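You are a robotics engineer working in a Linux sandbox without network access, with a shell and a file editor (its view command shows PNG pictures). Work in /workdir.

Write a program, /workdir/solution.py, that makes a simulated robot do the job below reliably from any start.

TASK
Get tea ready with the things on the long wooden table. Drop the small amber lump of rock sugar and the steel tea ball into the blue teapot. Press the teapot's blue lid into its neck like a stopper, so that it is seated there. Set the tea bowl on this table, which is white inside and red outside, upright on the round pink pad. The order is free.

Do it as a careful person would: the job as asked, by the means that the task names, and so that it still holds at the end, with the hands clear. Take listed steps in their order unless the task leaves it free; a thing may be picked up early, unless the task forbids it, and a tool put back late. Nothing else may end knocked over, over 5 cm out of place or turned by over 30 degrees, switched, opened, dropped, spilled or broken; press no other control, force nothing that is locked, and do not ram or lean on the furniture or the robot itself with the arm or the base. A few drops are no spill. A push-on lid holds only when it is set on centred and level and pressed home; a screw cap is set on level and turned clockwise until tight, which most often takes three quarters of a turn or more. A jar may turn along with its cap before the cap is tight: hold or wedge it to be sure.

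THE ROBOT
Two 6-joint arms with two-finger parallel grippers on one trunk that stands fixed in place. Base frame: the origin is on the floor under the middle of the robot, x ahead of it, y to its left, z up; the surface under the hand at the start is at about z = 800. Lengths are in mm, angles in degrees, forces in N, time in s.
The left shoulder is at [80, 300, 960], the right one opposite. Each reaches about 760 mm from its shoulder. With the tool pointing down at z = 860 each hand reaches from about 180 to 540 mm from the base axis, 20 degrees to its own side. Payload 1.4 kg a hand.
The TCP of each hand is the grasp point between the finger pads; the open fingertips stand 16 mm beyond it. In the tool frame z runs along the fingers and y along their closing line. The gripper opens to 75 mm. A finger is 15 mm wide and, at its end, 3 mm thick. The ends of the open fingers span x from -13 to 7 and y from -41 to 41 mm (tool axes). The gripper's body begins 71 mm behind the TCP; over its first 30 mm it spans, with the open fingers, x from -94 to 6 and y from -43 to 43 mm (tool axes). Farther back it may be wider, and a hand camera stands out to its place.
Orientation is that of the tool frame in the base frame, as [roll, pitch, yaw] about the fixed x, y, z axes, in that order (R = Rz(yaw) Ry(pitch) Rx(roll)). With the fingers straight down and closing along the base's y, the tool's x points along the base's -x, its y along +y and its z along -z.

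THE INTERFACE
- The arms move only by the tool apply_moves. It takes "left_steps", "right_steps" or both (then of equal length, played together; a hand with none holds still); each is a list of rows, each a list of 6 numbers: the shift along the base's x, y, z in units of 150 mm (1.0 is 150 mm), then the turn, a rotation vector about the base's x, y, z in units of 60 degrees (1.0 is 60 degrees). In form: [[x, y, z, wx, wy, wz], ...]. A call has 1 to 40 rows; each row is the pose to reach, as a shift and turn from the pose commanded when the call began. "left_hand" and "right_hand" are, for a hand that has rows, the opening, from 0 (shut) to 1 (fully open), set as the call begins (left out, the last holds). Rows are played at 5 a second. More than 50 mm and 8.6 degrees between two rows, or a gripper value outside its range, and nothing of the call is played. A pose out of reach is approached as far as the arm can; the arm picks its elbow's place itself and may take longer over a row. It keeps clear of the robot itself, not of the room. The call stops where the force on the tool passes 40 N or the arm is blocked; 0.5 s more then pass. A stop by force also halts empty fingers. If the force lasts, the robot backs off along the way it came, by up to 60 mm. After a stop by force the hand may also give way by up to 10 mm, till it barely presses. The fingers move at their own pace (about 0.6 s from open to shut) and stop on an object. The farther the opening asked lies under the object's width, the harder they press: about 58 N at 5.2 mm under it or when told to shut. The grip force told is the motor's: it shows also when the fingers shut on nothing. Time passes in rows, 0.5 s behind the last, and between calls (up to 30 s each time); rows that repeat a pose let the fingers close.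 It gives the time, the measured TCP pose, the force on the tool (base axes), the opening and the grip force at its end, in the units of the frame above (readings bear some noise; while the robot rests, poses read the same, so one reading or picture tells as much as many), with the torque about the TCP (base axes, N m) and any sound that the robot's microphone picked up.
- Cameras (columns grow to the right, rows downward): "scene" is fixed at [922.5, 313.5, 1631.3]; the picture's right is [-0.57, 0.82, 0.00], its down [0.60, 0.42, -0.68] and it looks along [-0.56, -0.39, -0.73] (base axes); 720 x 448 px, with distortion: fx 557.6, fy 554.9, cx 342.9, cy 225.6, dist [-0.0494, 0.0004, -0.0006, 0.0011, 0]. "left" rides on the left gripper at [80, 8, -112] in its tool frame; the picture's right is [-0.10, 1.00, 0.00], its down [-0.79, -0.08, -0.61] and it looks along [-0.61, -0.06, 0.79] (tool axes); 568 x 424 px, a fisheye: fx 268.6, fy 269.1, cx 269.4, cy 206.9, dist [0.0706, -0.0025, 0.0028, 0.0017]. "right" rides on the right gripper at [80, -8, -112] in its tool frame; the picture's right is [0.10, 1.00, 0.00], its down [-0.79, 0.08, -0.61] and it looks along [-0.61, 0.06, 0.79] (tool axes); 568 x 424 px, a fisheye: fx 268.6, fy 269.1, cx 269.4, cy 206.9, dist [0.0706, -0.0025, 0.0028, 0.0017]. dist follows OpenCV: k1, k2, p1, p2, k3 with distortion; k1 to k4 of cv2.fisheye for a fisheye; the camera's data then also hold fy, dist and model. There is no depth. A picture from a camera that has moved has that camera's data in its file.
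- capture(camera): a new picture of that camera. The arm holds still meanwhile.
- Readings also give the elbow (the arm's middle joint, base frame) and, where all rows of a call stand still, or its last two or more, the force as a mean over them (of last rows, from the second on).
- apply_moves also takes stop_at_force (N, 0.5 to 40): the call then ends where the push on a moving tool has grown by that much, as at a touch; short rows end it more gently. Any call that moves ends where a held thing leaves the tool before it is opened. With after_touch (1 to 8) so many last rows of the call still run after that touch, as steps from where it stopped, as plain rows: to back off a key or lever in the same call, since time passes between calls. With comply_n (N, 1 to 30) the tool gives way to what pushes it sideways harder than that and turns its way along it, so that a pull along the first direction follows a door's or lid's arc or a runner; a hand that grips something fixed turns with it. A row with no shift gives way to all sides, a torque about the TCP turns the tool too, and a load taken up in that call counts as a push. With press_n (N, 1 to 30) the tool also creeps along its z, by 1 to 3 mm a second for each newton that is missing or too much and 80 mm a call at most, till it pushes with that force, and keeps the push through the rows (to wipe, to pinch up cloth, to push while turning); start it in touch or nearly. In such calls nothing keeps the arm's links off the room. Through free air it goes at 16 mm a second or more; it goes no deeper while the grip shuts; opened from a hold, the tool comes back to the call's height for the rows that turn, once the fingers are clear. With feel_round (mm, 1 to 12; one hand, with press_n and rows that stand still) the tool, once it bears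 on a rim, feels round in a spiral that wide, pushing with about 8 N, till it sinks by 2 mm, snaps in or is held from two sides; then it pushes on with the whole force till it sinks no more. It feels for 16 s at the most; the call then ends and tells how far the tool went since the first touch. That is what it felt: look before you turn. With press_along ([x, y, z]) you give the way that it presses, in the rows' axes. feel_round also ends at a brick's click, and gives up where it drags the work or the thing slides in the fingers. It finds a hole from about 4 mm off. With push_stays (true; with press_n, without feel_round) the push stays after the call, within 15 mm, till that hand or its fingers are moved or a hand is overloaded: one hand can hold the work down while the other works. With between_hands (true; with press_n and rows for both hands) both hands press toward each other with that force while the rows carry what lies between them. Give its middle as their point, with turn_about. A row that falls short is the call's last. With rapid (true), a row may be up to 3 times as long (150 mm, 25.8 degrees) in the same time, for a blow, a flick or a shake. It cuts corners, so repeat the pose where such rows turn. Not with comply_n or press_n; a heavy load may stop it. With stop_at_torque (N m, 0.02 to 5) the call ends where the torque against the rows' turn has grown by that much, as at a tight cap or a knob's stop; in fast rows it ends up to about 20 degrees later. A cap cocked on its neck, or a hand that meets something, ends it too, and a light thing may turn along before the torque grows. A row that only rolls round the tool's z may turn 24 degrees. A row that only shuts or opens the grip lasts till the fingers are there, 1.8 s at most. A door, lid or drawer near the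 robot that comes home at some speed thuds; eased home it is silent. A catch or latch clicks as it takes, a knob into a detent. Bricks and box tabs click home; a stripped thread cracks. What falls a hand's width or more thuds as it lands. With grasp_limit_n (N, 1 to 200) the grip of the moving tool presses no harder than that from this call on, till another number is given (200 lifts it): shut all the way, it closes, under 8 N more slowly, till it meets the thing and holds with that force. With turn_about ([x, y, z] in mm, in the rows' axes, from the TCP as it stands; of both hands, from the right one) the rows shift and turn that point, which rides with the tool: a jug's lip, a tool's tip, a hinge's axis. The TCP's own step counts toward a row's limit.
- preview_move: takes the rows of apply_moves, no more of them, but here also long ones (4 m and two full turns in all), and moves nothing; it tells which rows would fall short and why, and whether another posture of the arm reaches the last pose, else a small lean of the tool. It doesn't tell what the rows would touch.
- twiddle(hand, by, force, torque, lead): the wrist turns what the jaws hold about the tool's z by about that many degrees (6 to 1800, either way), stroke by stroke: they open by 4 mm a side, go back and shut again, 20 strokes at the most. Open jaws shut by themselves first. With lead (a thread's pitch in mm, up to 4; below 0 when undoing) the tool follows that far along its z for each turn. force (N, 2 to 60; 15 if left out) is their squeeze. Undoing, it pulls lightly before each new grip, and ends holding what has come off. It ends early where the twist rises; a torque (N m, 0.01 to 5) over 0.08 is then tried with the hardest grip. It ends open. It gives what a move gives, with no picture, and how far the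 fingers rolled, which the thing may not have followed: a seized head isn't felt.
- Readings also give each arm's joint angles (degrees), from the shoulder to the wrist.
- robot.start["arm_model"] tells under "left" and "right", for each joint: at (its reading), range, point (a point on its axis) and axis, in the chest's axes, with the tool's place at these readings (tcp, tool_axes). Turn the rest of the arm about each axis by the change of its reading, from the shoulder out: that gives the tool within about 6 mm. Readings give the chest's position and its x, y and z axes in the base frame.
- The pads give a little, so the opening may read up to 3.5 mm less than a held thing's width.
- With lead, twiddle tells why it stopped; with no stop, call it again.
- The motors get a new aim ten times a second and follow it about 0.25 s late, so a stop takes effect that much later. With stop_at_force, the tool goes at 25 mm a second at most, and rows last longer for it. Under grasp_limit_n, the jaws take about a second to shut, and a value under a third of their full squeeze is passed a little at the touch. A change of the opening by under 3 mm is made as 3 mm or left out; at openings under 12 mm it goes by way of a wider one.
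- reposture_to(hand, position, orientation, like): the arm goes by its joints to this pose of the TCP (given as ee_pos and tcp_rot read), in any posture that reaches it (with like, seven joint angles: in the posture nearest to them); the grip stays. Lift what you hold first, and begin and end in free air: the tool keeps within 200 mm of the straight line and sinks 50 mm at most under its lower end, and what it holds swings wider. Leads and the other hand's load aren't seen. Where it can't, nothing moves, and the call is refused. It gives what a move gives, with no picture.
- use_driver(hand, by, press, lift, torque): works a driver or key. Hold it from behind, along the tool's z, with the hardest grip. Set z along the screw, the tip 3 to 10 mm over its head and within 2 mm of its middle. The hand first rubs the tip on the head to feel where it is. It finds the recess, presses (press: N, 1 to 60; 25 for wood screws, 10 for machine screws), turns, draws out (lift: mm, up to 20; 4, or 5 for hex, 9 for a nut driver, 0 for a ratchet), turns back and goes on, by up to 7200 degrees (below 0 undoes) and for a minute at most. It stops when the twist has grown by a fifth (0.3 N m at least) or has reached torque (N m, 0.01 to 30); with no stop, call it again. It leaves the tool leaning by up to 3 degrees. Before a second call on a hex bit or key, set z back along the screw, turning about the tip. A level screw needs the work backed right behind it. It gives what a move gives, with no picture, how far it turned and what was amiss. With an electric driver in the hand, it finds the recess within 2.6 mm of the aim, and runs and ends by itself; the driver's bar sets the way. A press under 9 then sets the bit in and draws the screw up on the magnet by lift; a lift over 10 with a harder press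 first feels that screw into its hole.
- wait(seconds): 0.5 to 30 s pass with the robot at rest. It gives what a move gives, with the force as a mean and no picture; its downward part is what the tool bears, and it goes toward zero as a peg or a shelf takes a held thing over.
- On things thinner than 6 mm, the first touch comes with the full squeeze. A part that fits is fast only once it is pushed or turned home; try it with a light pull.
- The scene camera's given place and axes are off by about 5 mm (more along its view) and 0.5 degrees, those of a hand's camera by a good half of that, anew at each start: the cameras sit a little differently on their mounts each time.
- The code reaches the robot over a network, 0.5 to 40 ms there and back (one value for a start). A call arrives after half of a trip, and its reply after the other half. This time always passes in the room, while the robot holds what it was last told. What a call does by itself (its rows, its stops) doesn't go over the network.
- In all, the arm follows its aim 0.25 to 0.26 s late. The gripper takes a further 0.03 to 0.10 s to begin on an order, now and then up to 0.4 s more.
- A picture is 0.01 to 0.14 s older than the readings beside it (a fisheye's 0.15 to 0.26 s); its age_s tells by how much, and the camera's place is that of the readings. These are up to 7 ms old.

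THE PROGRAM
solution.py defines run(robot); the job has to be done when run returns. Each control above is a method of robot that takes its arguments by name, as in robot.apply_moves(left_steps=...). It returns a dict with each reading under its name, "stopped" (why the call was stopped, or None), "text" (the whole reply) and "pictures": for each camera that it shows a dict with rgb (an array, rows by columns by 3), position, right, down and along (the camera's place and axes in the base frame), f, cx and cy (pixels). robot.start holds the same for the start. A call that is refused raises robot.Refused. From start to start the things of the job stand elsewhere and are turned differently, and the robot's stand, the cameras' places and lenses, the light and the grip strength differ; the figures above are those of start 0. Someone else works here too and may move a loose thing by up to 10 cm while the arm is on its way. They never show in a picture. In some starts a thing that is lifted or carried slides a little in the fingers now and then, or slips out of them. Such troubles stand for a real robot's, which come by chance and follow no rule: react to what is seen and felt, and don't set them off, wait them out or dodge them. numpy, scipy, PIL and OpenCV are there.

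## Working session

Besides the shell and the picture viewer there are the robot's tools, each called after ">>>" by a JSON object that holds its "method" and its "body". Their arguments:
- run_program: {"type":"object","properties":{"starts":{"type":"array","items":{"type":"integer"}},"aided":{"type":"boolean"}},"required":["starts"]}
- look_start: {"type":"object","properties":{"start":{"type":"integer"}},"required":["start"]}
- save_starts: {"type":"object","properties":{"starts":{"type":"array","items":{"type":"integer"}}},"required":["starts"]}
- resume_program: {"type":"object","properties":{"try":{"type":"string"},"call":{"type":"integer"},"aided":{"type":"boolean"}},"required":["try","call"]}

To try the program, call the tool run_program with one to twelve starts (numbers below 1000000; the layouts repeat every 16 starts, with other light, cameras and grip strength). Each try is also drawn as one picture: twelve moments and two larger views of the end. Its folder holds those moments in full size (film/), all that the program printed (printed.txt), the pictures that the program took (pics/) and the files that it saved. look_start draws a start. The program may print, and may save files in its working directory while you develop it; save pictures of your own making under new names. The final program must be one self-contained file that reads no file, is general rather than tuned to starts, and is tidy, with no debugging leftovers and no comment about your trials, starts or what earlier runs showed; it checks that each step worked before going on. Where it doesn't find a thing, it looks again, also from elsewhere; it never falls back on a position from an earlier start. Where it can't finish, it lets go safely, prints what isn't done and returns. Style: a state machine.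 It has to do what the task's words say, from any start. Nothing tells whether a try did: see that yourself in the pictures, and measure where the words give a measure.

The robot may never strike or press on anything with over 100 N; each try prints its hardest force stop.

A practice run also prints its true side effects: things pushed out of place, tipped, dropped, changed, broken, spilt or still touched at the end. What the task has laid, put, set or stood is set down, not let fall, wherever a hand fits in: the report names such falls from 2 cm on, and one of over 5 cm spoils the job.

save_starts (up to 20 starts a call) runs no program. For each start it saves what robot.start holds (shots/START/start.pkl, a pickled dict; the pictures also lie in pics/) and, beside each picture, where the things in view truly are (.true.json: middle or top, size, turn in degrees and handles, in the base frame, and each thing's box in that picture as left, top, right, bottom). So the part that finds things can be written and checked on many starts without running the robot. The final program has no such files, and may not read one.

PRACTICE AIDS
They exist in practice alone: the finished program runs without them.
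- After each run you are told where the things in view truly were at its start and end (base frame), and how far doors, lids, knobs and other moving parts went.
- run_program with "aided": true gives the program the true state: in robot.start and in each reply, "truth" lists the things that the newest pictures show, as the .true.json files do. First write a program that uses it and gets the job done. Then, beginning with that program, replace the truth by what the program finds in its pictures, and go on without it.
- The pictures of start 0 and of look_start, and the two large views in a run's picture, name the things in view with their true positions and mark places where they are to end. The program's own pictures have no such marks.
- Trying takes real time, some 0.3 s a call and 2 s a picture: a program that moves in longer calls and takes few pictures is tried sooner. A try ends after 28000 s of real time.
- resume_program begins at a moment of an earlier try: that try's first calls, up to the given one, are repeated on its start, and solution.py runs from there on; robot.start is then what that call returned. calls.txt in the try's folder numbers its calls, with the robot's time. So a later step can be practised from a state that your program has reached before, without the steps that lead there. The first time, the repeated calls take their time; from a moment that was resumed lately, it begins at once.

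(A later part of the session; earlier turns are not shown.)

```bash
cd /workdir && cat src/a_geom.py src/b_view.py src/c_atlas.py
```

```text
"""Get tea ready: sugar and tea ball into the teapot, lid pressed home, bowl onto the pad.

The arms' readings are off by degrees, so each hand picture is matched to the wood grain of the
table, which gives the hand's true pose.  Things are found by their outlines, poses are chosen for
reach and clearance, and a state machine does and checks one step after the other.
Lengths are in mm, angles in degrees, forces in N.
"""
import itertools
from collections import Counter
from dataclasses import dataclass

import cv2
import numpy as np
from scipy.spatial.transform import Rotation

TABLE = 800.0
SIDES = ("left", "right")
UP = np.array([0.0, 0.0, 1.0])
DOWN = np.diag([-1.0, 1.0, -1.0])
FULL_GAP = 75.0


class Setback(Exception):
    """A step did not go as planned; the state machine looks again and tries anew."""


# ---------------------------------------------------------------------------------------------
# Geometry
# ---------------------------------------------------------------------------------------------

def turn(vector):
    """Rotation matrices for rotation vectors."""
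    return Rotation.from_rotvec(np.array(vector, float), degrees=True).as_matrix()


def turn_of(matrix):
    """Rotation vectors for rotation matrices."""
    return Rotation.from_matrix(matrix).as_rotvec(degrees=True)


def about(axis, angles):
    """Rotation matrices about the x (0), y (1) or z (2) axis."""
    return turn(np.multiply.outer(angles, np.eye(3)[axis]))


def length(v):
    return np.linalg.norm(v, axis=-1)


def apart(a, b):
    """The distance between places, seen from above."""
    return length((a - b)[..., :2])


def unit(v):
    return v / (length(v)[..., None] + 1e-12)


def angle_between(a, b):
    return np.degrees(np.arccos(np.clip(np.sum(unit(a) * unit(b), -1), -1, 1)))


def ramp(x, low, high):
    return np.clip((x - low) / (high - low), 0, 1)


def circle(count):
    """Unit vectors round the z axis."""
    a = np.arange(count) * 2 * np.pi / count
    return np.stack([np.cos(a), np.sin(a), 0 * a], -1)


def box(xs, ys, zs):
    return np.array(list(itertools.product(xs, ys, zs)), float)


def filled(corners):
    """The corners of a convex body, and points on the lines between them."""
    between = [a + t * (b - a) for a, b in itertools.combinations(corners, 2) for t in (.25, .5, .75)]
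    return np.unique(np.round(np.vstack([corners, between]), 1), axis=0)


@dataclass
class Pose:
    """A position and an orientation, or a stack of them."""
    p: np.ndarray
    R: np.ndarray

    def __matmul__(self, other):
        return Pose(self.p + (self.R @ other.p[..., None])[..., 0], self.R @ other.R)

    def __getitem__(self, index):
        return Pose(self.p[index], self.R[index])

    def inverse(self):
        return Pose(-self.R.T @ self.p, self.R.T)

    def place(self, points):
        """Points of this frame in the outer frame."""
        points = np.asarray(points, float)
        if points.ndim == 1:
            return self.p + self.R @ points
        return self.p[..., None, :] + points @ np.swapaxes(self.R, -1, -2)

    def shifted(self, shift):
        return Pose(self.p + shift, self.R)

    def backed(self, distance):
        """The pose drawn back along its own z."""
        return self.shifted(-distance * self.R[..., 2])

    def levelled(self):
        return Pose(self.p, turn(np.degrees(np.cross(self.R[:, 2], UP))) @ self.R)

    def moved(self, step):
        """The pose after a shift (step[:3]) and a turn about its own point (step[3:])."""
        return Pose(self.p + step[:3], turn(step[3:]) @ self.R)

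    def step_to(self, other):
        return np.r_[other.p - self.p, turn_of(other.R @ self.R.T)]


def upright(place):
    return Pose(place, np.eye(3))


def facing(azimuth, lean, roll=0.0):
    """The tool's orientation with the fingers leaning from straight down toward an azimuth."""
    return about(2, azimuth) @ about(1, -lean) @ about(2, roll) @ DOWN


def hand_parts(gap):
    """Convex parts of a gripper in the tool frame: two fingers, body, wrist, camera, its stalk."""
    half = gap / 2
    finger = np.array([[6.5, half, 16], [0, half, 16], [6.5, half + 3, 16], [0, half + 3, 16],
                       [6.5, half, -60], [-62, half, -60], [6.5, half + 25, -60], [-62, half + 25, -60]])
    wide = max(half + 25, 45)
    return [filled(part) for part in (
        finger, finger * [1, -1, 1], box((-94, 7), (-wide, wide), (-58, -101)),
        np.vstack([box((-78, -10), (-34, 34), (-101,)), box((-125, -5), (-60, 60), (-140, -265))]),
        box((64, 100), (-26, 26), (-100, -140)),
        np.vstack([box((-15,), (-12, 12), (-115, -160)), box((75,), (-18, 18), (-115, -150))]))]


# ---------------------------------------------------------------------------------------------
# Kinematics
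# ---------------------------------------------------------------------------------------------

class Chain:
    """One arm's joints: azimuth, shoulder, elbow bend, wrist pitch, wrist yaw and roll."""

    LOW = np.array([-140.0, -80.0, 0.0, -74.0, -88.0, -118.0])
    HIGH = np.array([140.0, 118.0, 161.0, 101.5, 88.0, 118.0])
    MASSES = (1.4, 1.0, 0.8, 0.7)

    def __init__(self, start, side):
        model = start["arm_model"][side]
        points = np.array(model["point"]) + start["chest position"]
        tcp = np.array(model["tcp"]) + start["chest position"]
        tool = np.array(model["tool_axes"])
        root, shoulder, _, elbow, pitch, yaw, roll = points
        wrist = roll + tool[2] * ((yaw - roll) @ tool[2])
        self.root = np.array([root[0], root[1], shoulder[2]])
        self.offset = length((shoulder - root)[:2])
        self.links = (length(elbow - shoulder), length(pitch - elbow), length(wrist - pitch))
        self.tcp = tool @ (tcp - wrist)

    def skeleton(self, q):
        """The tool's pose, and a point on each joint's axis, and those axes."""
        swing = about(2, q[0])
        frames = [swing @ about(1, a) for a in np.cumsum(q[1:4])]
        points = [self.root, self.root + swing[:, 0] * self.offset]
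        for frame, link in zip(frames, self.links):
            points.append(points[-1] + frame[:, 2] * link)
        R = frames[2] @ about(0, q[4]) @ about(2, q[5])
        axes = [UP] + [swing[:, 1]] * 3 + [frames[2][:, 0], R[:, 2]]
        return Pose(points[-1] + R @ self.tcp, R), np.array(points + points[-1:]), np.array(axes)

    def forward(self, q):
        return self.skeleton(q)[0]

    def inverse(self, pose, least_bend=None):
        """Joint angles for a pose or a stack of poses.

        Out of reach the elbow's bend comes out below 0, or with least_bend the tool falls short.
        """
        wrist = pose.p - pose.R @ self.tcp - self.root
        azimuth = np.degrees(np.arctan2(wrist[..., 1], wrist[..., 0]))
        local = about(2, -azimuth) @ pose.R
        z = local[..., 2]
        pitch = np.degrees(np.arctan2(z[..., 0], z[..., 2])) % 360
        yaw = -np.degrees(np.arcsin(np.clip(z[..., 1], -1, 1)))
        rest = about(0, -yaw) @ about(1, -pitch) @ local
        roll = np.degrees(np.arctan2(rest[..., 1, 0], rest[..., 0, 0]))
        upper, fore, last = self.links
        out = length(wrist[..., :2]) - self.offset - last * np.sin(np.radians(pitch))
        high = wrist[..., 2] - last * np.cos(np.radians(pitch))
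        cosine = (out ** 2 + high ** 2 - upper ** 2 - fore ** 2) / (2 * upper * fore)
        if least_bend:
            cosine = np.minimum(cosine, np.cos(np.radians(least_bend)))
        bend = np.arccos(np.clip(cosine, -1, 1))
        shoulder = np.degrees(np.arctan2(out, high)
                              - np.arctan2(fore * np.sin(bend), upper + fore * np.cos(bend)))
        bend = np.degrees(bend) - 100 * np.maximum(cosine - 1, 0)
        return np.stack([azimuth, shoulder, bend, pitch - shoulder - bend, yaw, roll], -1)

    def confined(self, q):
        return np.clip(q, self.LOW + 1, self.HIGH - 1)

    def slack(self, q):
        """How far the joints are from their ends; a straight elbow counts as such an end."""
        room = np.minimum(q - self.LOW, self.HIGH - q)
        room[..., 2] = np.minimum((q[..., 2] - 8) / 2.5, self.HIGH[2] - q[..., 2])
        return room.min(-1)

    def weight_torques(self, q):
        """About what the arm's own weight puts on each joint, in N m."""
        tool, points, axes = self.skeleton(q)
        centres = (points[1:3].mean(0), points[2:4].mean(0), points[4], tool.place([-35, 0, -90]))
        torques = np.zeros(6)
        for last, mass, centre in zip((1, 2, 4, 5), self.MASSES, centres):
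            lever = np.cross(centre - points[:last + 1], -UP)
            torques[:last + 1] += 9.81e-3 * mass * np.sum(lever * axes[:last + 1], -1)
        return torques


# ---------------------------------------------------------------------------------------------
# Pictures
# ---------------------------------------------------------------------------------------------

def sample(image, uv):
    """The image's values at pixel positions; 0 outside it."""
    flat = np.asarray(uv, np.float32).reshape(-1, 2)
    count = len(flat)
    padded = np.resize(flat, (count // 1024 + 1, 1024, 2)) if count else np.zeros((1, 1, 2), np.float32)
    return cv2.remap(image, padded, None, cv2.INTER_LINEAR).ravel()[:count].reshape(uv.shape[:-1])


class View:
    """A picture, its camera, and which of its pixels the robot leaves clear."""

    def __init__(self, picture):
        self.rgb = np.asarray(picture["rgb"], np.float32)
        axes = np.array([picture["right"], picture["down"], picture["along"]], float).T
        self.given = Pose(np.array(picture["position"], float), turn(turn_of(axes)))
        self.pose = self.given
        self.focal = np.array([picture["f"], picture.get("fy", picture["f"])])
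        self.centre = np.array([picture["cx"], picture["cy"]])
        self.dist = np.array(picture.get("dist", np.zeros(5)), float)
        self.fisheye = picture.get("model") == "fisheye"
        self.clear = np.zeros(self.rgb.shape[:2], np.float32)
        self.clear[2:-2, 2:-2] = 1
        if self.fisheye:
            rows, columns = np.indices(self.clear.shape)
            self.clear[np.hypot(columns - self.centre[0], rows - self.centre[1]) > 1.13 * self.focal[0]] = 0
        self.maps = {}

    def project(self, points, pose=None):
        pose = pose or self.pose
        x, y, z = np.moveaxis((points - pose.p) @ pose.R, -1, 0)
        k = self.dist
        if self.fisheye:
            r = np.hypot(x, y) + 1e-9
            angle = np.minimum(np.arctan2(r, z), 1.45)
            s = angle * angle
            gain = angle * (1 + s * (k[0] + s * (k[1] + s * (k[2] + s * k[3])))) / r
            u, v = x * gain, y * gain
        else:
            z = np.maximum(z, 0.6 * np.hypot(x, y) + 1e-6)
            x, y = x / z, y / z
            s = x * x + y * y
            gain = 1 + s * (k[0] + s * (k[1] + s * k[4]))
            u = x * gain + 2 * k[2] * x * y + k[3] * (s + 2 * x * x)
            v = y * gain + 2 * k[3] * x * y + k[2] * (s + 2 * y * y)
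        return np.stack([u, v], -1) * self.focal + self.centre

    def pixel_size(self, points):
        """The width of a pixel at these points."""
        return length(points - self.pose.p) / self.focal[0]

    def without(self, bodies, clear=None, border=3):
        """The clear pixels, less those that show any of these convex bodies."""
        clear = (self.clear if clear is None else clear).copy()
        for points in bodies:
            if ((points - self.pose.p) @ self.pose.R[:, 2]).max() > 0:
                hull = cv2.convexHull(np.round(self.project(points)).astype(np.int32))
                cv2.fillConvexPoly(clear, hull, 0)
                cv2.polylines(clear, [hull], True, 0, 2 * border + 1)
        return clear

    def logs(self):
        """Logarithms of red over green, blue over green, and of the brightness."""
        if "logs" not in self.maps:
            r, g, b = np.moveaxis(np.log(cv2.GaussianBlur(self.rgb, (0, 0), 1.1) + 4), -1, 0)
            self.maps["logs"] = (r - g, b - g, (r + g + b) / 3)
        return self.maps["logs"]

    def likeness(self, colour):
        """How much each pixel looks like the colour; a step of 1 is a full edge."""
        if colour not in self.maps:
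            red, blue, light = self.logs()
            self.maps[colour] = np.float32({
                "blue": lambda: ramp(blue - red, -0.03, 0.3),
                "pink": lambda: ramp(red, 0.38, 0.55) * ramp(blue, -0.2, -0.05),
                "amber": lambda: ramp(-blue, 0.3, 0.55) * ramp(red, 0.08, 0.2) * ramp(-red, -0.75, -0.6),
                "white": lambda: np.maximum(light - np.abs(red) - np.abs(blue), 3.9) / 0.8,
                "steel": lambda: ramp(-red - 0.6 * blue, -0.13, 0.08),
                "finger": lambda: -(red - blue) / 0.25 - light / 0.8,
            }[colour]())
        return self.maps[colour]

    def contrast(self, colour):
        """A linear mix of the channels that falls by about 1 from the colour to the table."""
        if (colour,) not in self.maps:
            mix = {"blue": (-1 / 60, 0, 1 / 60), "pink": (1 / 80, -1 / 80, 0), "white": (0, 0, 1 / 80),
                   "unblue": (1 / 60, 0, -1 / 60), "amber": (1 / 90, 1 / 90, -1 / 45)}.get(colour)
            self.maps[colour,] = (self.likeness(colour) if mix is None else
                                  cv2.GaussianBlur(self.rgb @ np.float32(mix), (0, 0), 0.7))
        return self.maps[colour,]


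def outward(uv):
    """Outward normals of closed outlines whose points run against the clock, seen from the camera."""
    tangent = unit(np.roll(uv, -1, -2) - np.roll(uv, 1, -2))
    return np.stack([-tangent[..., 1], tangent[..., 0]], -1)


def find_edges(image, clear, uv, normals, reach):
    """For each point, the offset along its normal to where the image falls most, and that fall."""
    offsets = np.arange(-reach - 1.5, reach + 1.51, 0.5)
    line = uv[:, None] + normals[:, None] * offsets[:, None]
    profile, free = sample(image, line), sample(clear, line) > 0.99
    fall = (profile[:, :-4] - profile[:, 4:]) * (free[:, :-4] & free[:, 4:])
    offsets = offsets[2:-2]
    best = np.argmax((fall * (1 - 0.4 * (offsets / (reach + 1)) ** 2))[:, 1:-1], 1) + 1
    rows = np.arange(len(uv))
    before, peak, after = fall[rows, best - 1], fall[rows, best], fall[rows, best + 1]
    fine = np.clip(0.25 * (before - after) / np.minimum(before - 2 * peak + after, -1e-6), -0.5, 0.5)
    return offsets[best] + fine, peak * (peak >= np.maximum(before, after))


def fit_edges(predict, spread, reaches, tolerance=1.5, weakest=0.1):
    """Fit a model's parameters, which start at 0 with this spread, to edges in pictures.

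    predict(x) lists (image, clear, points, normals, usable) for each outline.  Returns the
    parameters, the share of the usable points that lie on an edge, and how many were usable.
    """
    spread = np.array(spread, float)
    x = np.zeros(len(spread))
    for reach in reaches:
        outlines = predict(x)
        uv, normals = (np.vstack([o[i] for o in outlines]) for i in (2, 3))
        usable = np.concatenate([o[4] & (sample(o[1], o[2]) > 0.99) for o in outlines])
        offset, fall = np.hstack([find_edges(*o[:4], reach) for o in outlines])
        slopes = np.stack([np.sum((np.vstack([o[2] for o in predict(x + d)]) - uv) * normals, -1)
                           for d in 0.02 * np.diag(spread)], -1) / 0.02
        trust = usable * ramp(fall, weakest / 2, weakest * 2) / 0.8 ** 2
        step = np.zeros(len(x))
        for scale in np.geomspace(reach, max(0.5, reach / 6), 6):
            weight = trust / (1 + ((offset - slopes @ step) / scale) ** 2)
            step = np.linalg.solve((slopes.T * weight) @ slopes + np.eye(len(x)),
                                   (slopes.T * weight) @ offset - x / spread)
        x = x + step * spread
    on_edge = usable & (fall > weakest) & (np.abs(offset - slopes @ step) < tolerance)
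    return x, on_edge.sum() / max(usable.sum(), 1), int(usable.sum())


# ---------------------------------------------------------------------------------------------
# The hands' true poses, from the table's grain
# ---------------------------------------------------------------------------------------------

FINGER_OUTLINE = np.array([[-42.5, -0.2, -38.0], [-14.0, -0.2, 0.0], [1.0, -0.2, 15.5], [4.8, -0.2, 16.0],
                           [4.8, 3.0, 16.0], [6.0, 4.9, -5.0], [6.0, 18.7, -42.0]])


def fit_mount(views, mount, gap):
    """The camera's pose in the tool frame, from the outlines of the open fingers."""
    ends = FINGER_OUTLINE + [0, gap / 2, 0]
    line = np.vstack([np.linspace(a, b, int(length(b - a) / 2) + 1, endpoint=False)
                      for a, b in zip(ends, ends[1:])])
    usable = np.r_[False, np.ones(len(line) - 2, bool), False]

    def predict(x):
        outlines = [views[0].project(points, mount.moved(x)) for points in (line[::-1], line * [1, -1, 1])]
        return [(view.contrast("finger"), np.ones_like(view.clear), uv, outward(uv), usable)
                for view in views for uv in outlines]

    x, share, _ = fit_edges(predict, [2.0] * 3 + [0.2] * 3, (14, 8, 4, 3), weakest=0.2)
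    return mount.moved(x) if share > 0.3 else mount


class Linkage:
    """How an arm's true joints differ from the read ones: by offsets and by sag under weight."""

    SPREAD = np.array([1.0, 1.0, 1.0, 2.5, 2.5, 2.5, 0.06, 0.1, 0.4, 0.4, 1.0, 1.0, 2.0])

    def __init__(self, chain, mount):
        self.chain, self.mount = chain, mount
        self.errors = np.zeros(len(self.SPREAD))
        self.anchor = None

    def bend(self, q):
        return self.errors[:6] + np.r_[0, self.errors[6:10] * self.chain.weight_torques(q)[1:5], 0]

    def modelled(self, q):
        return self.chain.forward(q + self.bend(q)).shifted(self.errors[10:])

    def slopes(self, q):
        """How the camera's pose changes with the errors."""
        tool, points, axes = self.chain.skeleton(q + self.bend(q))
        joints = np.vstack([np.radians(np.cross(axes, tool.place(self.mount.p) - points)).T, axes.T])
        return np.hstack([joints, (joints * self.chain.weight_torques(q))[:, 1:5], np.eye(6)[:, :3]])

    def rest(self, q):
        """What the last picture showed beyond the model; it fades with the distance from there."""
        if self.anchor is None:
            return np.zeros(6)
        return self.anchor[1] * np.exp(-np.sum((q - self.anchor[0]) ** 2) / 40.0 ** 2)

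    def true_pose(self, q):
        return self.modelled(q).moved(self.rest(q))

    def rough_joints(self, poses):
        """About the joint readings for each of a stack of poses."""
        q = self.chain.inverse(poses)
        return q - self.bend(q[np.argmax(self.chain.slack(q))])

    def joints(self, pose):
        """The joint readings at which the tool truly has this pose, or is as near to it as it gets."""
        q = self.chain.inverse(pose, 12)
        for _ in range(2):
            q = self.chain.inverse(pose.moved(-self.rest(q)).shifted(-self.errors[10:]), 12) - self.bend(q)
        return self.chain.confined(q)


def table_slopes(eye, points):
    """How the places that a camera sees on the table change with its pose."""
    ray = points - eye
    motions = np.concatenate([np.broadcast_to(np.eye(3), (len(ray), 3, 3)),
                              np.radians(np.cross(np.eye(3), ray[:, None]))], 1)
    return np.swapaxes(motions[..., :2] - motions[..., 2:] * (ray[:, :2] / ray[:, 2:])[:, None], 1, 2)


class Grain:
    """The wood grain in a view, laid out on the table's plane."""

    CORNER, CELL, SHAPE = np.array([190.0, -720.0]), 1.5, (512, 960)

    def __init__(self, view):
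        self.view, self.pose = view, view.pose
        points = self.points(np.moveaxis(np.indices(np.array(self.SHAPE) // 4), 0, -1) * 4 + 1.5)
        uv = view.project(points)
        blur = view.pixel_size(points) * length(points - view.pose.p) / max(view.pose.p[2] - TABLE, 1)
        red, blue, light = view.logs()
        usable = (sample(view.clear, uv) > 0.99) & (blur < 6)
        woody = usable & (np.abs(sample(red, uv) - 0.24) < 0.16) & (np.abs(sample(blue, uv) + 0.2) < 0.25)
        usual = [np.median(sample(m, uv[woody])) if woody.any() else 9 for m in (red, blue, light)]
        wood = np.uint8((np.abs(red - usual[0]) < 0.17) & (np.abs(blue - usual[1]) < 0.25)
                        & (np.abs(light - usual[2] + 0.1) < 0.8))
        wood = cv2.erode(cv2.morphologyEx(wood, cv2.MORPH_CLOSE, np.ones((3, 3))), np.ones((7, 7)))
        uv = cv2.resize(np.float32(uv), self.SHAPE[::-1])
        mask = np.float32(cv2.remap(wood * view.clear, uv, None, cv2.INTER_NEAREST)
                          * cv2.resize(np.float32(usable), self.SHAPE[::-1]) > 0.99)

        def smooth(image, cells):
            return (cv2.GaussianBlur(image * mask, (0, 0), cells)
                    / (cv2.GaussianBlur(mask, (0, 0), cells) + 1e-4))

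        shade = cv2.remap(light, uv, None, cv2.INTER_LINEAR)
        detail = smooth(shade, 0.7) - smooth(shade, 6)
        self.texture = np.float16(mask * detail / np.sqrt(smooth(detail ** 2, 8) + 1e-4))
        self.mask = mask > 0

    def points(self, cells):
        return np.concatenate([self.CORNER + cells * self.CELL, np.full_like(cells[..., :1], TABLE)], -1)

    def now(self, points):
        """Where these points of the layout lie by the view's present pose."""
        pose = self.view.pose
        ray = (points - self.pose.p) @ self.pose.R @ pose.R.T
        return pose.p + ray * (TABLE - pose.p[2]) / np.minimum(ray[:, 2:], -1)

    def compare(self, other, shrink, half, reach):
        """Places on the table, and how well the grain there fits the other's for each small shift."""
        mine, theirs, both = (cv2.resize(np.float32(a), None, fx=1 / shrink, fy=1 / shrink,
                                         interpolation=cv2.INTER_AREA)
                              for a in (self.texture, other.texture, self.mask & other.mask))
        shared = cv2.blur(both, (2 * half + 1,) * 2)
        edge = half + reach
        cells = [(i, j) for i in range(edge, mine.shape[0] - edge, half)
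                 for j in range(edge, mine.shape[1] - edge, half) if shared[i, j] > 0.65]
        fits = [cv2.matchTemplate(theirs[i - edge:i + edge + 1, j - edge:j + edge + 1],
                                  mine[i - half:i + half + 1, j - half:j + half + 1], cv2.TM_CCORR_NORMED)
                for i, j in cells]
        return (self.points((np.reshape(cells, (-1, 2)) + 0.5) * shrink - 0.5),
                np.reshape(fits, (-1, 2 * reach + 1, 2 * reach + 1)))

    def matches(self, other):
        """Pairs of places that show the same grain, and the uncertainty of each along x and y."""
        reach, found = 4, []
        for point, fit in zip(*self.compare(other, 1, 13, reach)):
            i, j = np.unravel_index(fit.argmax(), fit.shape)
            if fit[i, j] > 0.5 and 0 < min(i, j) and max(i, j) < 2 * reach:
                before, after = fit[[i - 1, i], [j, j - 1]], fit[[i + 1, i], [j, j + 1]]
                sharpness = 2 * fit[i, j] - before - after + 1e-4
                shift = (np.array([i, j]) - reach + 0.5 * (after - before) / sharpness) * self.CELL
                doubt = self.CELL * np.sqrt((1.02 - fit[i, j]) / sharpness / 8) + 0.4
                found.append(np.r_[point, point[:2] + shift, TABLE, doubt])
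        return np.split(np.reshape(found, (-1, 8)), (3, 6), 1)


class Atlas:
    """A running estimate of all the cameras' poses and of both arms' errors."""

    SCENE_SPREAD = np.array([4.0] * 3 + [0.4] * 3)
    MODEL_SPREAD = np.array([1.3] * 3 + [0.3] * 3)
    FIRST_KEPT, MOST_KEPT = 7, 20

    def __init__(self, scene, linkages):
        self.scene, self.linkages = scene, linkages
        self.grains = [Grain(scene)]
        self.first = len(Linkage.SPREAD) * len(linkages)
        self.information = np.diag(np.r_[np.tile(Linkage.SPREAD, len(linkages)), self.SCENE_SPREAD] ** -2)
        self.random = np.random.default_rng(0)

    def columns(self, index):
        return self.first + 6 * index + np.arange(6)

    def shift(self, step):
        for linkage, part in zip(self.linkages, np.split(step[:self.first], len(self.linkages))):
            linkage.errors = linkage.errors + part
        for grain, part in zip(self.grains, step[self.first:].reshape(-1, 6)):
            grain.view.pose = grain.view.pose.moved(part)

    def equations(self, linkage, q, pairs, scale):
        """Normal equations for the newest view, and how many of its matches agree with them."""
        view, own = self.grains[-1].view, self.columns(len(self.grains) - 1)
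        size = len(Linkage.SPREAD)
        miss = (linkage.modelled(q) @ linkage.mount).step_to(view.pose)
        terms = [(np.r_[own, self.linkages.index(linkage) * size + np.arange(size)],
                  np.hstack([np.eye(6), -linkage.slopes(q)]), miss, self.MODEL_SPREAD ** -2)]
        agreeing = 0
        for index, mine, theirs, doubt in pairs:
            other = self.grains[index]
            a, b = self.grains[-1].now(mine), other.now(theirs)
            miss = (a - b)[:, :2]
            off = length(miss / doubt)
            slopes = np.concatenate([table_slopes(view.pose.p, b), -table_slopes(other.view.pose.p, b)], -1)
            weight = 0.3 / doubt ** 2 / (1 + (off[:, None] / scale) ** 2)
            terms.append((np.r_[own, self.columns(index)], slopes.reshape(-1, 12), miss.ravel(), weight.ravel()))
            agreeing += np.sum(off < 1.5)
        matrix, pull = np.zeros_like(self.information), np.zeros(len(self.information))
        for columns, slopes, miss, weight in terms:
            matrix[np.ix_(columns, columns)] += (slopes.T * weight) @ slopes
            pull[columns] -= (slopes.T * weight) @ miss
        return matrix, pull, agreeing

    def neighbours(self):
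        """The scene's grain and the earlier ones that share most of the newest."""
        newest = self.grains[-1].mask[::8, ::8]
        shared = [np.sum(newest & grain.mask[::8, ::8]) for grain in self.grains[1:-1]]
        return [0] + [i + 1 for i in np.argsort(shared)[::-1][:3] if shared[i] > 20]

    def rough_step(self, covariance):
        """The change of the newest view's pose, within its uncertainty, at which its grain fits best."""
        grain, reach, cell = self.grains[-1], 15, 2 * Grain.CELL
        places, fits = (np.concatenate(part) for part in zip(
            *(grain.compare(self.grains[i], 2, 10, reach) for i in self.neighbours())))
        if len(places) < 4:
            return np.zeros(6)
        sheet = np.float32(np.pad(np.maximum(fits, 0) ** 2, ((0, 0), (1, 1), (1, 1)))).reshape(-1, 2 * reach + 3)
        slopes, prior = table_slopes(grain.pose.p, places) / cell, np.linalg.inv(covariance)
        mean, spread = np.zeros(6), 1.5 * covariance
        for count in (4000, 1500, 1000, 600, 600, 600):
            steps = self.random.multivariate_normal(mean, spread, count)
            cells = (np.float32(steps) @ np.float32(slopes).reshape(-1, 6).T).reshape(count, -1, 2)
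            cells = np.clip(cells, -reach - 1, reach + 1) + reach + 1
            cells[..., 0] += np.arange(len(places)) * (2 * reach + 3)
            score = sample(sheet, cells[..., ::-1]).sum(1) - 0.08 * np.sum(steps @ prior * steps, 1)
            best = steps[np.argsort(score)[-25:]]
            mean, spread = best[-8:].mean(0), 1.2 * np.cov(best.T) + 1e-4 * np.eye(6)
        return mean

    def settle(self, linkage, q, pairs, drift):
        """Solve with these matches; drift sums up how far the estimate has moved."""
        for scale in (4, 2, 1, 1):
            matrix, pull, agreeing = self.equations(linkage, q, pairs, scale)
            step = np.linalg.solve(self.information + matrix, pull - self.information @ drift)
            self.shift(step)
            drift += step
        return matrix, agreeing

    def make_room(self):
        """Keep the first and the latest views only, with what the others have told."""
        for grain in self.grains:
            grain.view.maps.clear()
        if len(self.grains) >= self.MOST_KEPT:
            gone = self.columns(self.FIRST_KEPT)
            told = self.information[gone]
            reduced = self.information - told.T @ np.linalg.solve(told[:, gone], told)
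            self.information = np.delete(np.delete(reduced, gone, 0), gone, 1)
            del self.grains[self.FIRST_KEPT]

    def add(self, view, linkage, q):
        """Give a hand camera's view its true pose.  Returns how many matches bear it out."""
        self.make_room()
        view.pose = linkage.modelled(q) @ linkage.mount
        self.information = np.pad(self.information, (0, 6))
        self.grains.append(Grain(view))
        matrix = self.equations(linkage, q, [], 1)[0]
        covariance = np.linalg.inv(self.information + matrix)[-6:, -6:]
        drift = np.zeros(len(self.information))
        for _ in range(3):
            step = self.rough_step(covariance)
            view.pose = view.pose.moved(step)
            self.grains[-1] = Grain(view)
            if length(step[:3]) + 4 * length(step[3:]) < 6:
                break
        pairs = [(i, *self.grains[-1].matches(self.grains[i])) for i in self.neighbours()]
        matrix, agreeing = self.settle(linkage, q, pairs, drift)
        if agreeing < max(8, 0.4 * sum(len(pair[1]) for pair in pairs)):
            matrix, agreeing = self.settle(linkage, q, [], drift)
        self.information += matrix
        self.grains[-1] = Grain(view)
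        linkage.anchor = (q, linkage.modelled(q).step_to(view.pose @ linkage.mount.inverse()))
        return agreeing
```

```bash
cd /workdir && cat src/d_things.py
```

```text
# ---------------------------------------------------------------------------------------------
# The things and their outlines
# ---------------------------------------------------------------------------------------------

@dataclass(frozen=True)
class Outline:
    """The edge of an ellipsoid on a thing's axis, with a colour inside it.  A flat one is a circle.

    A circle painted on a cone shows only where the cone, whose normal rises by slope, faces the eye.
    """
    colour: str
    radii: tuple
    height: float
    slope: float = 90.0

    def points(self, pose, eye, count, grow=0.0):
        centre = pose.place([0, 0, self.height])[..., None, :]
        local = (eye - centre) @ pose.R / self.radii
        toward, far = unit(local), np.maximum(length(local), 1.01)[..., None]
        second = unit(np.cross(toward, [1, 0, 0]))
        ring = circle(count)[:, :1] * np.cross(second, toward) + circle(count)[:, 1:2] * second
        size = np.sqrt(1 - far ** -2) * (1 + grow / self.radii[0])
        return centre + ((toward / far + size * ring) * self.radii) @ pose.R.T

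    def shown(self, pose, eye, points):
        slope = np.radians(self.slope)
        normals = (circle(points.shape[-2]) * np.cos(slope) + UP * np.sin(slope)) @ pose.R.T
        return (self.slope == 90) | (np.sum(normals * unit(eye - points), -1) > 0.2)


@dataclass(frozen=True)
class Silhouette(Outline):
    """The edge of a convex, turned body whose rings are given as (radius, height)."""
    rings: tuple = ()

    def points(self, pose, eye, count, grow=0.0):
        centre = pose.place([0, 0, self.height])[..., None, :]
        local = (eye - centre) @ pose.R
        toward, second = unit(local), unit(np.cross(local, [1, 0, 0]))
        ways = circle(count)[:, :1] * np.cross(second, toward) + circle(count)[:, 1:2] * second
        extremes = np.array([unit(ways * [1, 1, 0]) * r + UP * (z - self.height) for r, z in self.rings])
        extent = np.max(np.sum(extremes * ways, -1) / (1 - np.sum(extremes * toward, -1) / length(local)), 0)
        radii = np.min(extent[..., None, :] / np.maximum(circle(count) @ circle(count).T, 0.01), -1)
        return centre + (ways * (radii[..., None] + grow)) @ pose.R.T


@dataclass(eq=False)
class Thing:
    """A thing of the job, with the width at which it is gripped and the squeeze that it bears.

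    Its profile lists (radius, height).  Its pose is that of its foot, where it was seen last;
    found tells whether the last look for it succeeded.
    """
    name: str
    outlines: tuple
    profile: tuple
    least_score: float
    width: float = 0.0
    squeeze: float = 0.0
    pose: Pose = None
    found: bool = False

    @property
    def radius(self):
        return max(radius for radius, _ in self.profile)

    @property
    def opening(self):
        """The gap between the fingers for taking it."""
        return min(self.width + 28, FULL_GAP)

    @property
    def is_toppled(self):
        return self.pose.R[2, 2] < 0

    def forget(self):
        self.pose, self.found = None, False

    def hull(self, pose=None):
        return (pose or self.pose).place(np.vstack([circle(16) * r + UP * z for r, z in self.profile]))

    def tubes(self):
        """Upright tubes that enclose it: x, y, inner and outer radius, top."""
        x, y, z = self.pose.p
        return [(x, y, -1, radius, z + height) for radius, height in self.profile[1:]]

    @property
    def margin(self):
        """How far inside and outside its outline colours are compared."""
        return min(0.15 * self.outlines[0].radii[0] + 4.5, 15)

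    def visibility(self, view, places):
        """From 0 to 1: whether the view is near and steep enough to tell the thing at these places."""
        steepness = (view.pose.p[2] - TABLE) / np.maximum(apart(places, view.pose.p) - self.radius - 170, 1)
        return ramp(self.margin / view.pixel_size(places), 1.2, 3.5) * ramp(steepness, 0.48, 0.68)

    def probes(self, poses, eye):
        """Rings of points that show its colour, and last one that does not."""
        return [self.outlines[0].points(poses, eye, 12, grow) for grow in (-self.margin, self.margin)]

    def search(self, views, grounded, centre, reach):
        """Places within reach of centre where its colour shows: (place, score, each view's score).

        views lists (view, clear pixels); later ones count more, as the thing may have been moved.
        """
        step = 0.7 * self.margin
        grid = box(*(np.arange(-int(r / step), int(r / step) + 1) * step for r in reach), [0])
        places = grounded(centre + grid)
        found, seen = np.zeros((2, len(views), len(grid)))
        for i, (view, clear) in enumerate(views):
            image = view.likeness(self.outlines[0].colour)
            weight = 1.4 ** (i + 1 - len(views)) * self.visibility(view, places)
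            for part in np.array_split(np.flatnonzero(weight), len(grid) // 2000 + 1):
                uv = view.project(np.array(self.probes(upright(places[part]), view.pose.p)))
                free = sample(clear, uv).min(0) > 0.99
                fall = np.clip(sample(image, uv[:-1]).max(0) - sample(image, uv[-1]), -0.3, 1)
                found[i, part], seen[i, part] = weight[part] * np.mean([free * fall, free], -1)
        score = found.sum(0) / (seen.sum(0) + 0.2)
        peaks, least = [], max(self.least_score, 0.6 * score.max())
        while len(peaks) < 4 and score.max() >= least:
            best = score.argmax()
            peaks.append((places[best], score[best], found[:, best] / (seen[:, best] + 0.05)))
            score[length(grid - grid[best]) < 2.5 * self.margin] = -1
        return peaks

    def fit(self, views, pose, spread, slack, more=()):
        """The pose near this one that fits the views, the share of the outlines seen there, and their length."""
        def predict(x):
            parts = []
            for (view, clear), outline in itertools.product(views, self.outlines + more):
                points = outline.points(pose.moved(x), view.pose.p, 60)
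                uv = view.project(points)
                parts.append((view.contrast(outline.colour), clear, uv, outward(uv),
                              outline.shown(pose.moved(x), view.pose.p, points)))
            return parts

        pixel = min(view.pixel_size(pose.p) for view, _ in views)
        reaches = np.round(np.geomspace(max(slack / pixel, 3), max(1.5 / pixel, 2), 5))
        x, share, count = fit_edges(predict, np.maximum(spread, 1e-3), reaches, max(1.2 / pixel, 1.5))
        return pose.moved(x), share, count / 60

    def is_near(self, place):
        return self.pose is not None and apart(place, self.pose.p) < 12

    def refine(self, views, place, spread):
        """Like fit, for the thing standing upright near this place."""
        return self.fit(views, upright(place), [spread, spread, 1, 0, 0, 0], spread + 4)


class Pad(Thing):
    RADIUS, TOP = 160.0, 15.0


class Lump(Thing):
    """A longish thing; the x axis of its pose runs along it."""

    def refine(self, views, place, spread):
        fits = [self.fit(views, Pose(place, about(2, yaw)), [6, 6, 1, 0, 0, 30], 6) for yaw in (0, 45, 90, 135)]
        return max(fits, key=lambda fit: fit[1])


class Lid(Thing):
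    """The lid.  Once it has fallen, it may also lean on something or lie toppled on its knob and its rim."""

    BLOB = Outline("blue", (40, 40, 40), 26)
    DETAILS = (Outline("white", (31, 31, 0.1), 0, slope=-89), Outline("blue", (10, 10, 10), 44))
    TOPPLED = Pose(np.array([-8.0, 0.0, 40.0]), about(1, 133))
    PROPPED = Pose(np.array([9.0, 0.0, 24.0]), about(1, 45))
    has_fallen = False

    def tubes(self):
        x, y, z = self.pose.place([0, 0, 20])
        return [(x, y, -1, 44, z + 36)] if self.is_toppled else super().tubes()

    def probes(self, poses, eye):
        if self.has_fallen if self.pose is None else self.is_toppled:
            return [self.BLOB.points(poses, eye, 12, grow) for grow in (-32, -22, -12, -3, 12)]
        return super().probes(poses, eye)

    def refine(self, views, place, spread):
        if self.pose is None and self.has_fallen:
            return self.fit_stance(views, place)
        if self.pose is None or angle_between(self.pose.R[:, 2], UP) < 7:
            return super().refine(views, place, spread)
        return self.fit(views, Pose(np.r_[place[:2], self.pose.p[2]], self.pose.R), [spread, spread, 1, 0, 0, 0],
                        spread + 4, self.DETAILS * int(self.is_toppled))

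    def fit_stance(self, views, place):
        """Like refine, for any way in which it can lie.  One view alone does not tell which it is."""
        def fitted(*arguments):
            pose, share, extent = self.fit(views, *arguments)
            return pose, share * (angle_between(pose.R[:, 2], UP) < 157), extent

        toppled = max((fitted(Pose(place, about(2, azimuth)) @ self.TOPPLED, [8, 8, 3, 6, 6, 15], 14, self.DETAILS)
                       for azimuth in range(0, 360, 30)), key=lambda fit: fit[1] ** 2 * fit[2])
        pose, share, extent = max((fitted(guess[0], [3, 3, 3, 5, 5, 5], 8)
                                   for guess in (toppled, super().refine(views, place, 10))), key=lambda fit: fit[1])
        return pose, share * (share > 0.55 and extent > 1.4), extent


class Teapot(Thing):
    """The teapot; the x axis of its pose runs through spout and handle."""

    MOUTH, RIM, SEAT = 34.0, 116.0, 104.0

    @property
    def seat(self):
        """Where the foot of the seated lid is."""
        return self.pose.p + self.SEAT * UP

    def wings(self):
        """Convex bodies round spout and handle."""
        return [self.pose.place(box((60 * way, 118 * way), (-12, 12), (25, self.RIM))) for way in (-1, 1)]

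    def tubes(self):
        wings = self.pose.place(box((-108, -92, -76, 76, 92, 108), [0], [self.RIM]))
        return ([(x, y, self.MOUTH, radius + 4, top) for x, y, _, radius, top in super().tubes()]
                + [(x, y, -1, 17, top) for x, y, top in wings])

    def refine(self, views, place, spread):
        pose, *quality = super().refine(views, place, spread)
        if self.is_near(pose.p):
            return Pose(pose.p, self.pose.R), *quality
        turns = Pose(pose.p, about(2, np.arange(0, 180, 4)))
        probes = turns.place(box((-110, -100, -90, -80, 80, 90, 100, 110), [0], (50, 65, 80, 95)))
        blue = 0
        for view, clear in views:
            beside = view.without([self.hull(pose)], clear) * view.likeness("blue")
            blue = blue + sample(beside, view.project(probes)).sum(-1)
        return Pose(pose.p, turns.R[np.argmax(blue)]), *quality

    def is_covered(self, view):
        """Whether its mouth looks blue in the view, as under the lid."""
        uv = view.project(self.pose.place(np.vstack([circle(12) * r + self.RIM * UP for r in (10, 17, 24)])))
        clear = sample(view.clear, uv) > 0.99
        return clear.sum() > 6 and sample(view.likeness("blue"), uv[clear]).mean() > 0.45


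def tea_things():
    """The things, the large ones first."""
    belly = ((43, 1), (52, 12), (60, 25), (64.5, 40), (66, 55), (64.5, 70), (58, 85), (48, 100), (38.5, 116))
    ball = ((10.5, 0.5), (17.5, 13), (21.5, 20.5), (17.5, 29.5), (12, 35), (5, 38))
    return (Pad("pad", (Outline("pink", (160, 160, 3), 13),), ((167, 0), (167, 15)), 0.35),
            Teapot("teapot", (Silhouette("blue", (65, 65, 62), 56, rings=belly),
                              Outline("blue", (47.8, 47.8, 0.1), 100, slope=30),
                              Outline("unblue", (34.6, 34.6, 0.1), 115.7, slope=89)),
                   ((48, 0), (67, 35), (67, 78), (54, 100), (40, 117)), 0.28, 4, 40),
            Thing("tea bowl", (Outline("white", (57, 57, 0.5), 52),), ((28, 0), (47, 25), (58, 53)), 0.45, 4, 35),
            Lid("lid", (Outline("blue", (41, 41, 3.5), 12.5),),
                ((34, 0), (42, 9), (42, 17), (20, 25), (11, 54)), 0.45, 20, 60),
            Lump("sugar", (Outline("amber", (13.5, 9.2, 7.8), 8),), ((14, 0), (14, 16)), 0.3, 19, 7),
            Thing("tea ball", (Silhouette("steel", (21, 21, 19), 20, rings=ball),),
                  ((12, 0), (23, 20), (20, 36), (10, 64)), 0.32, 42, 20))
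```

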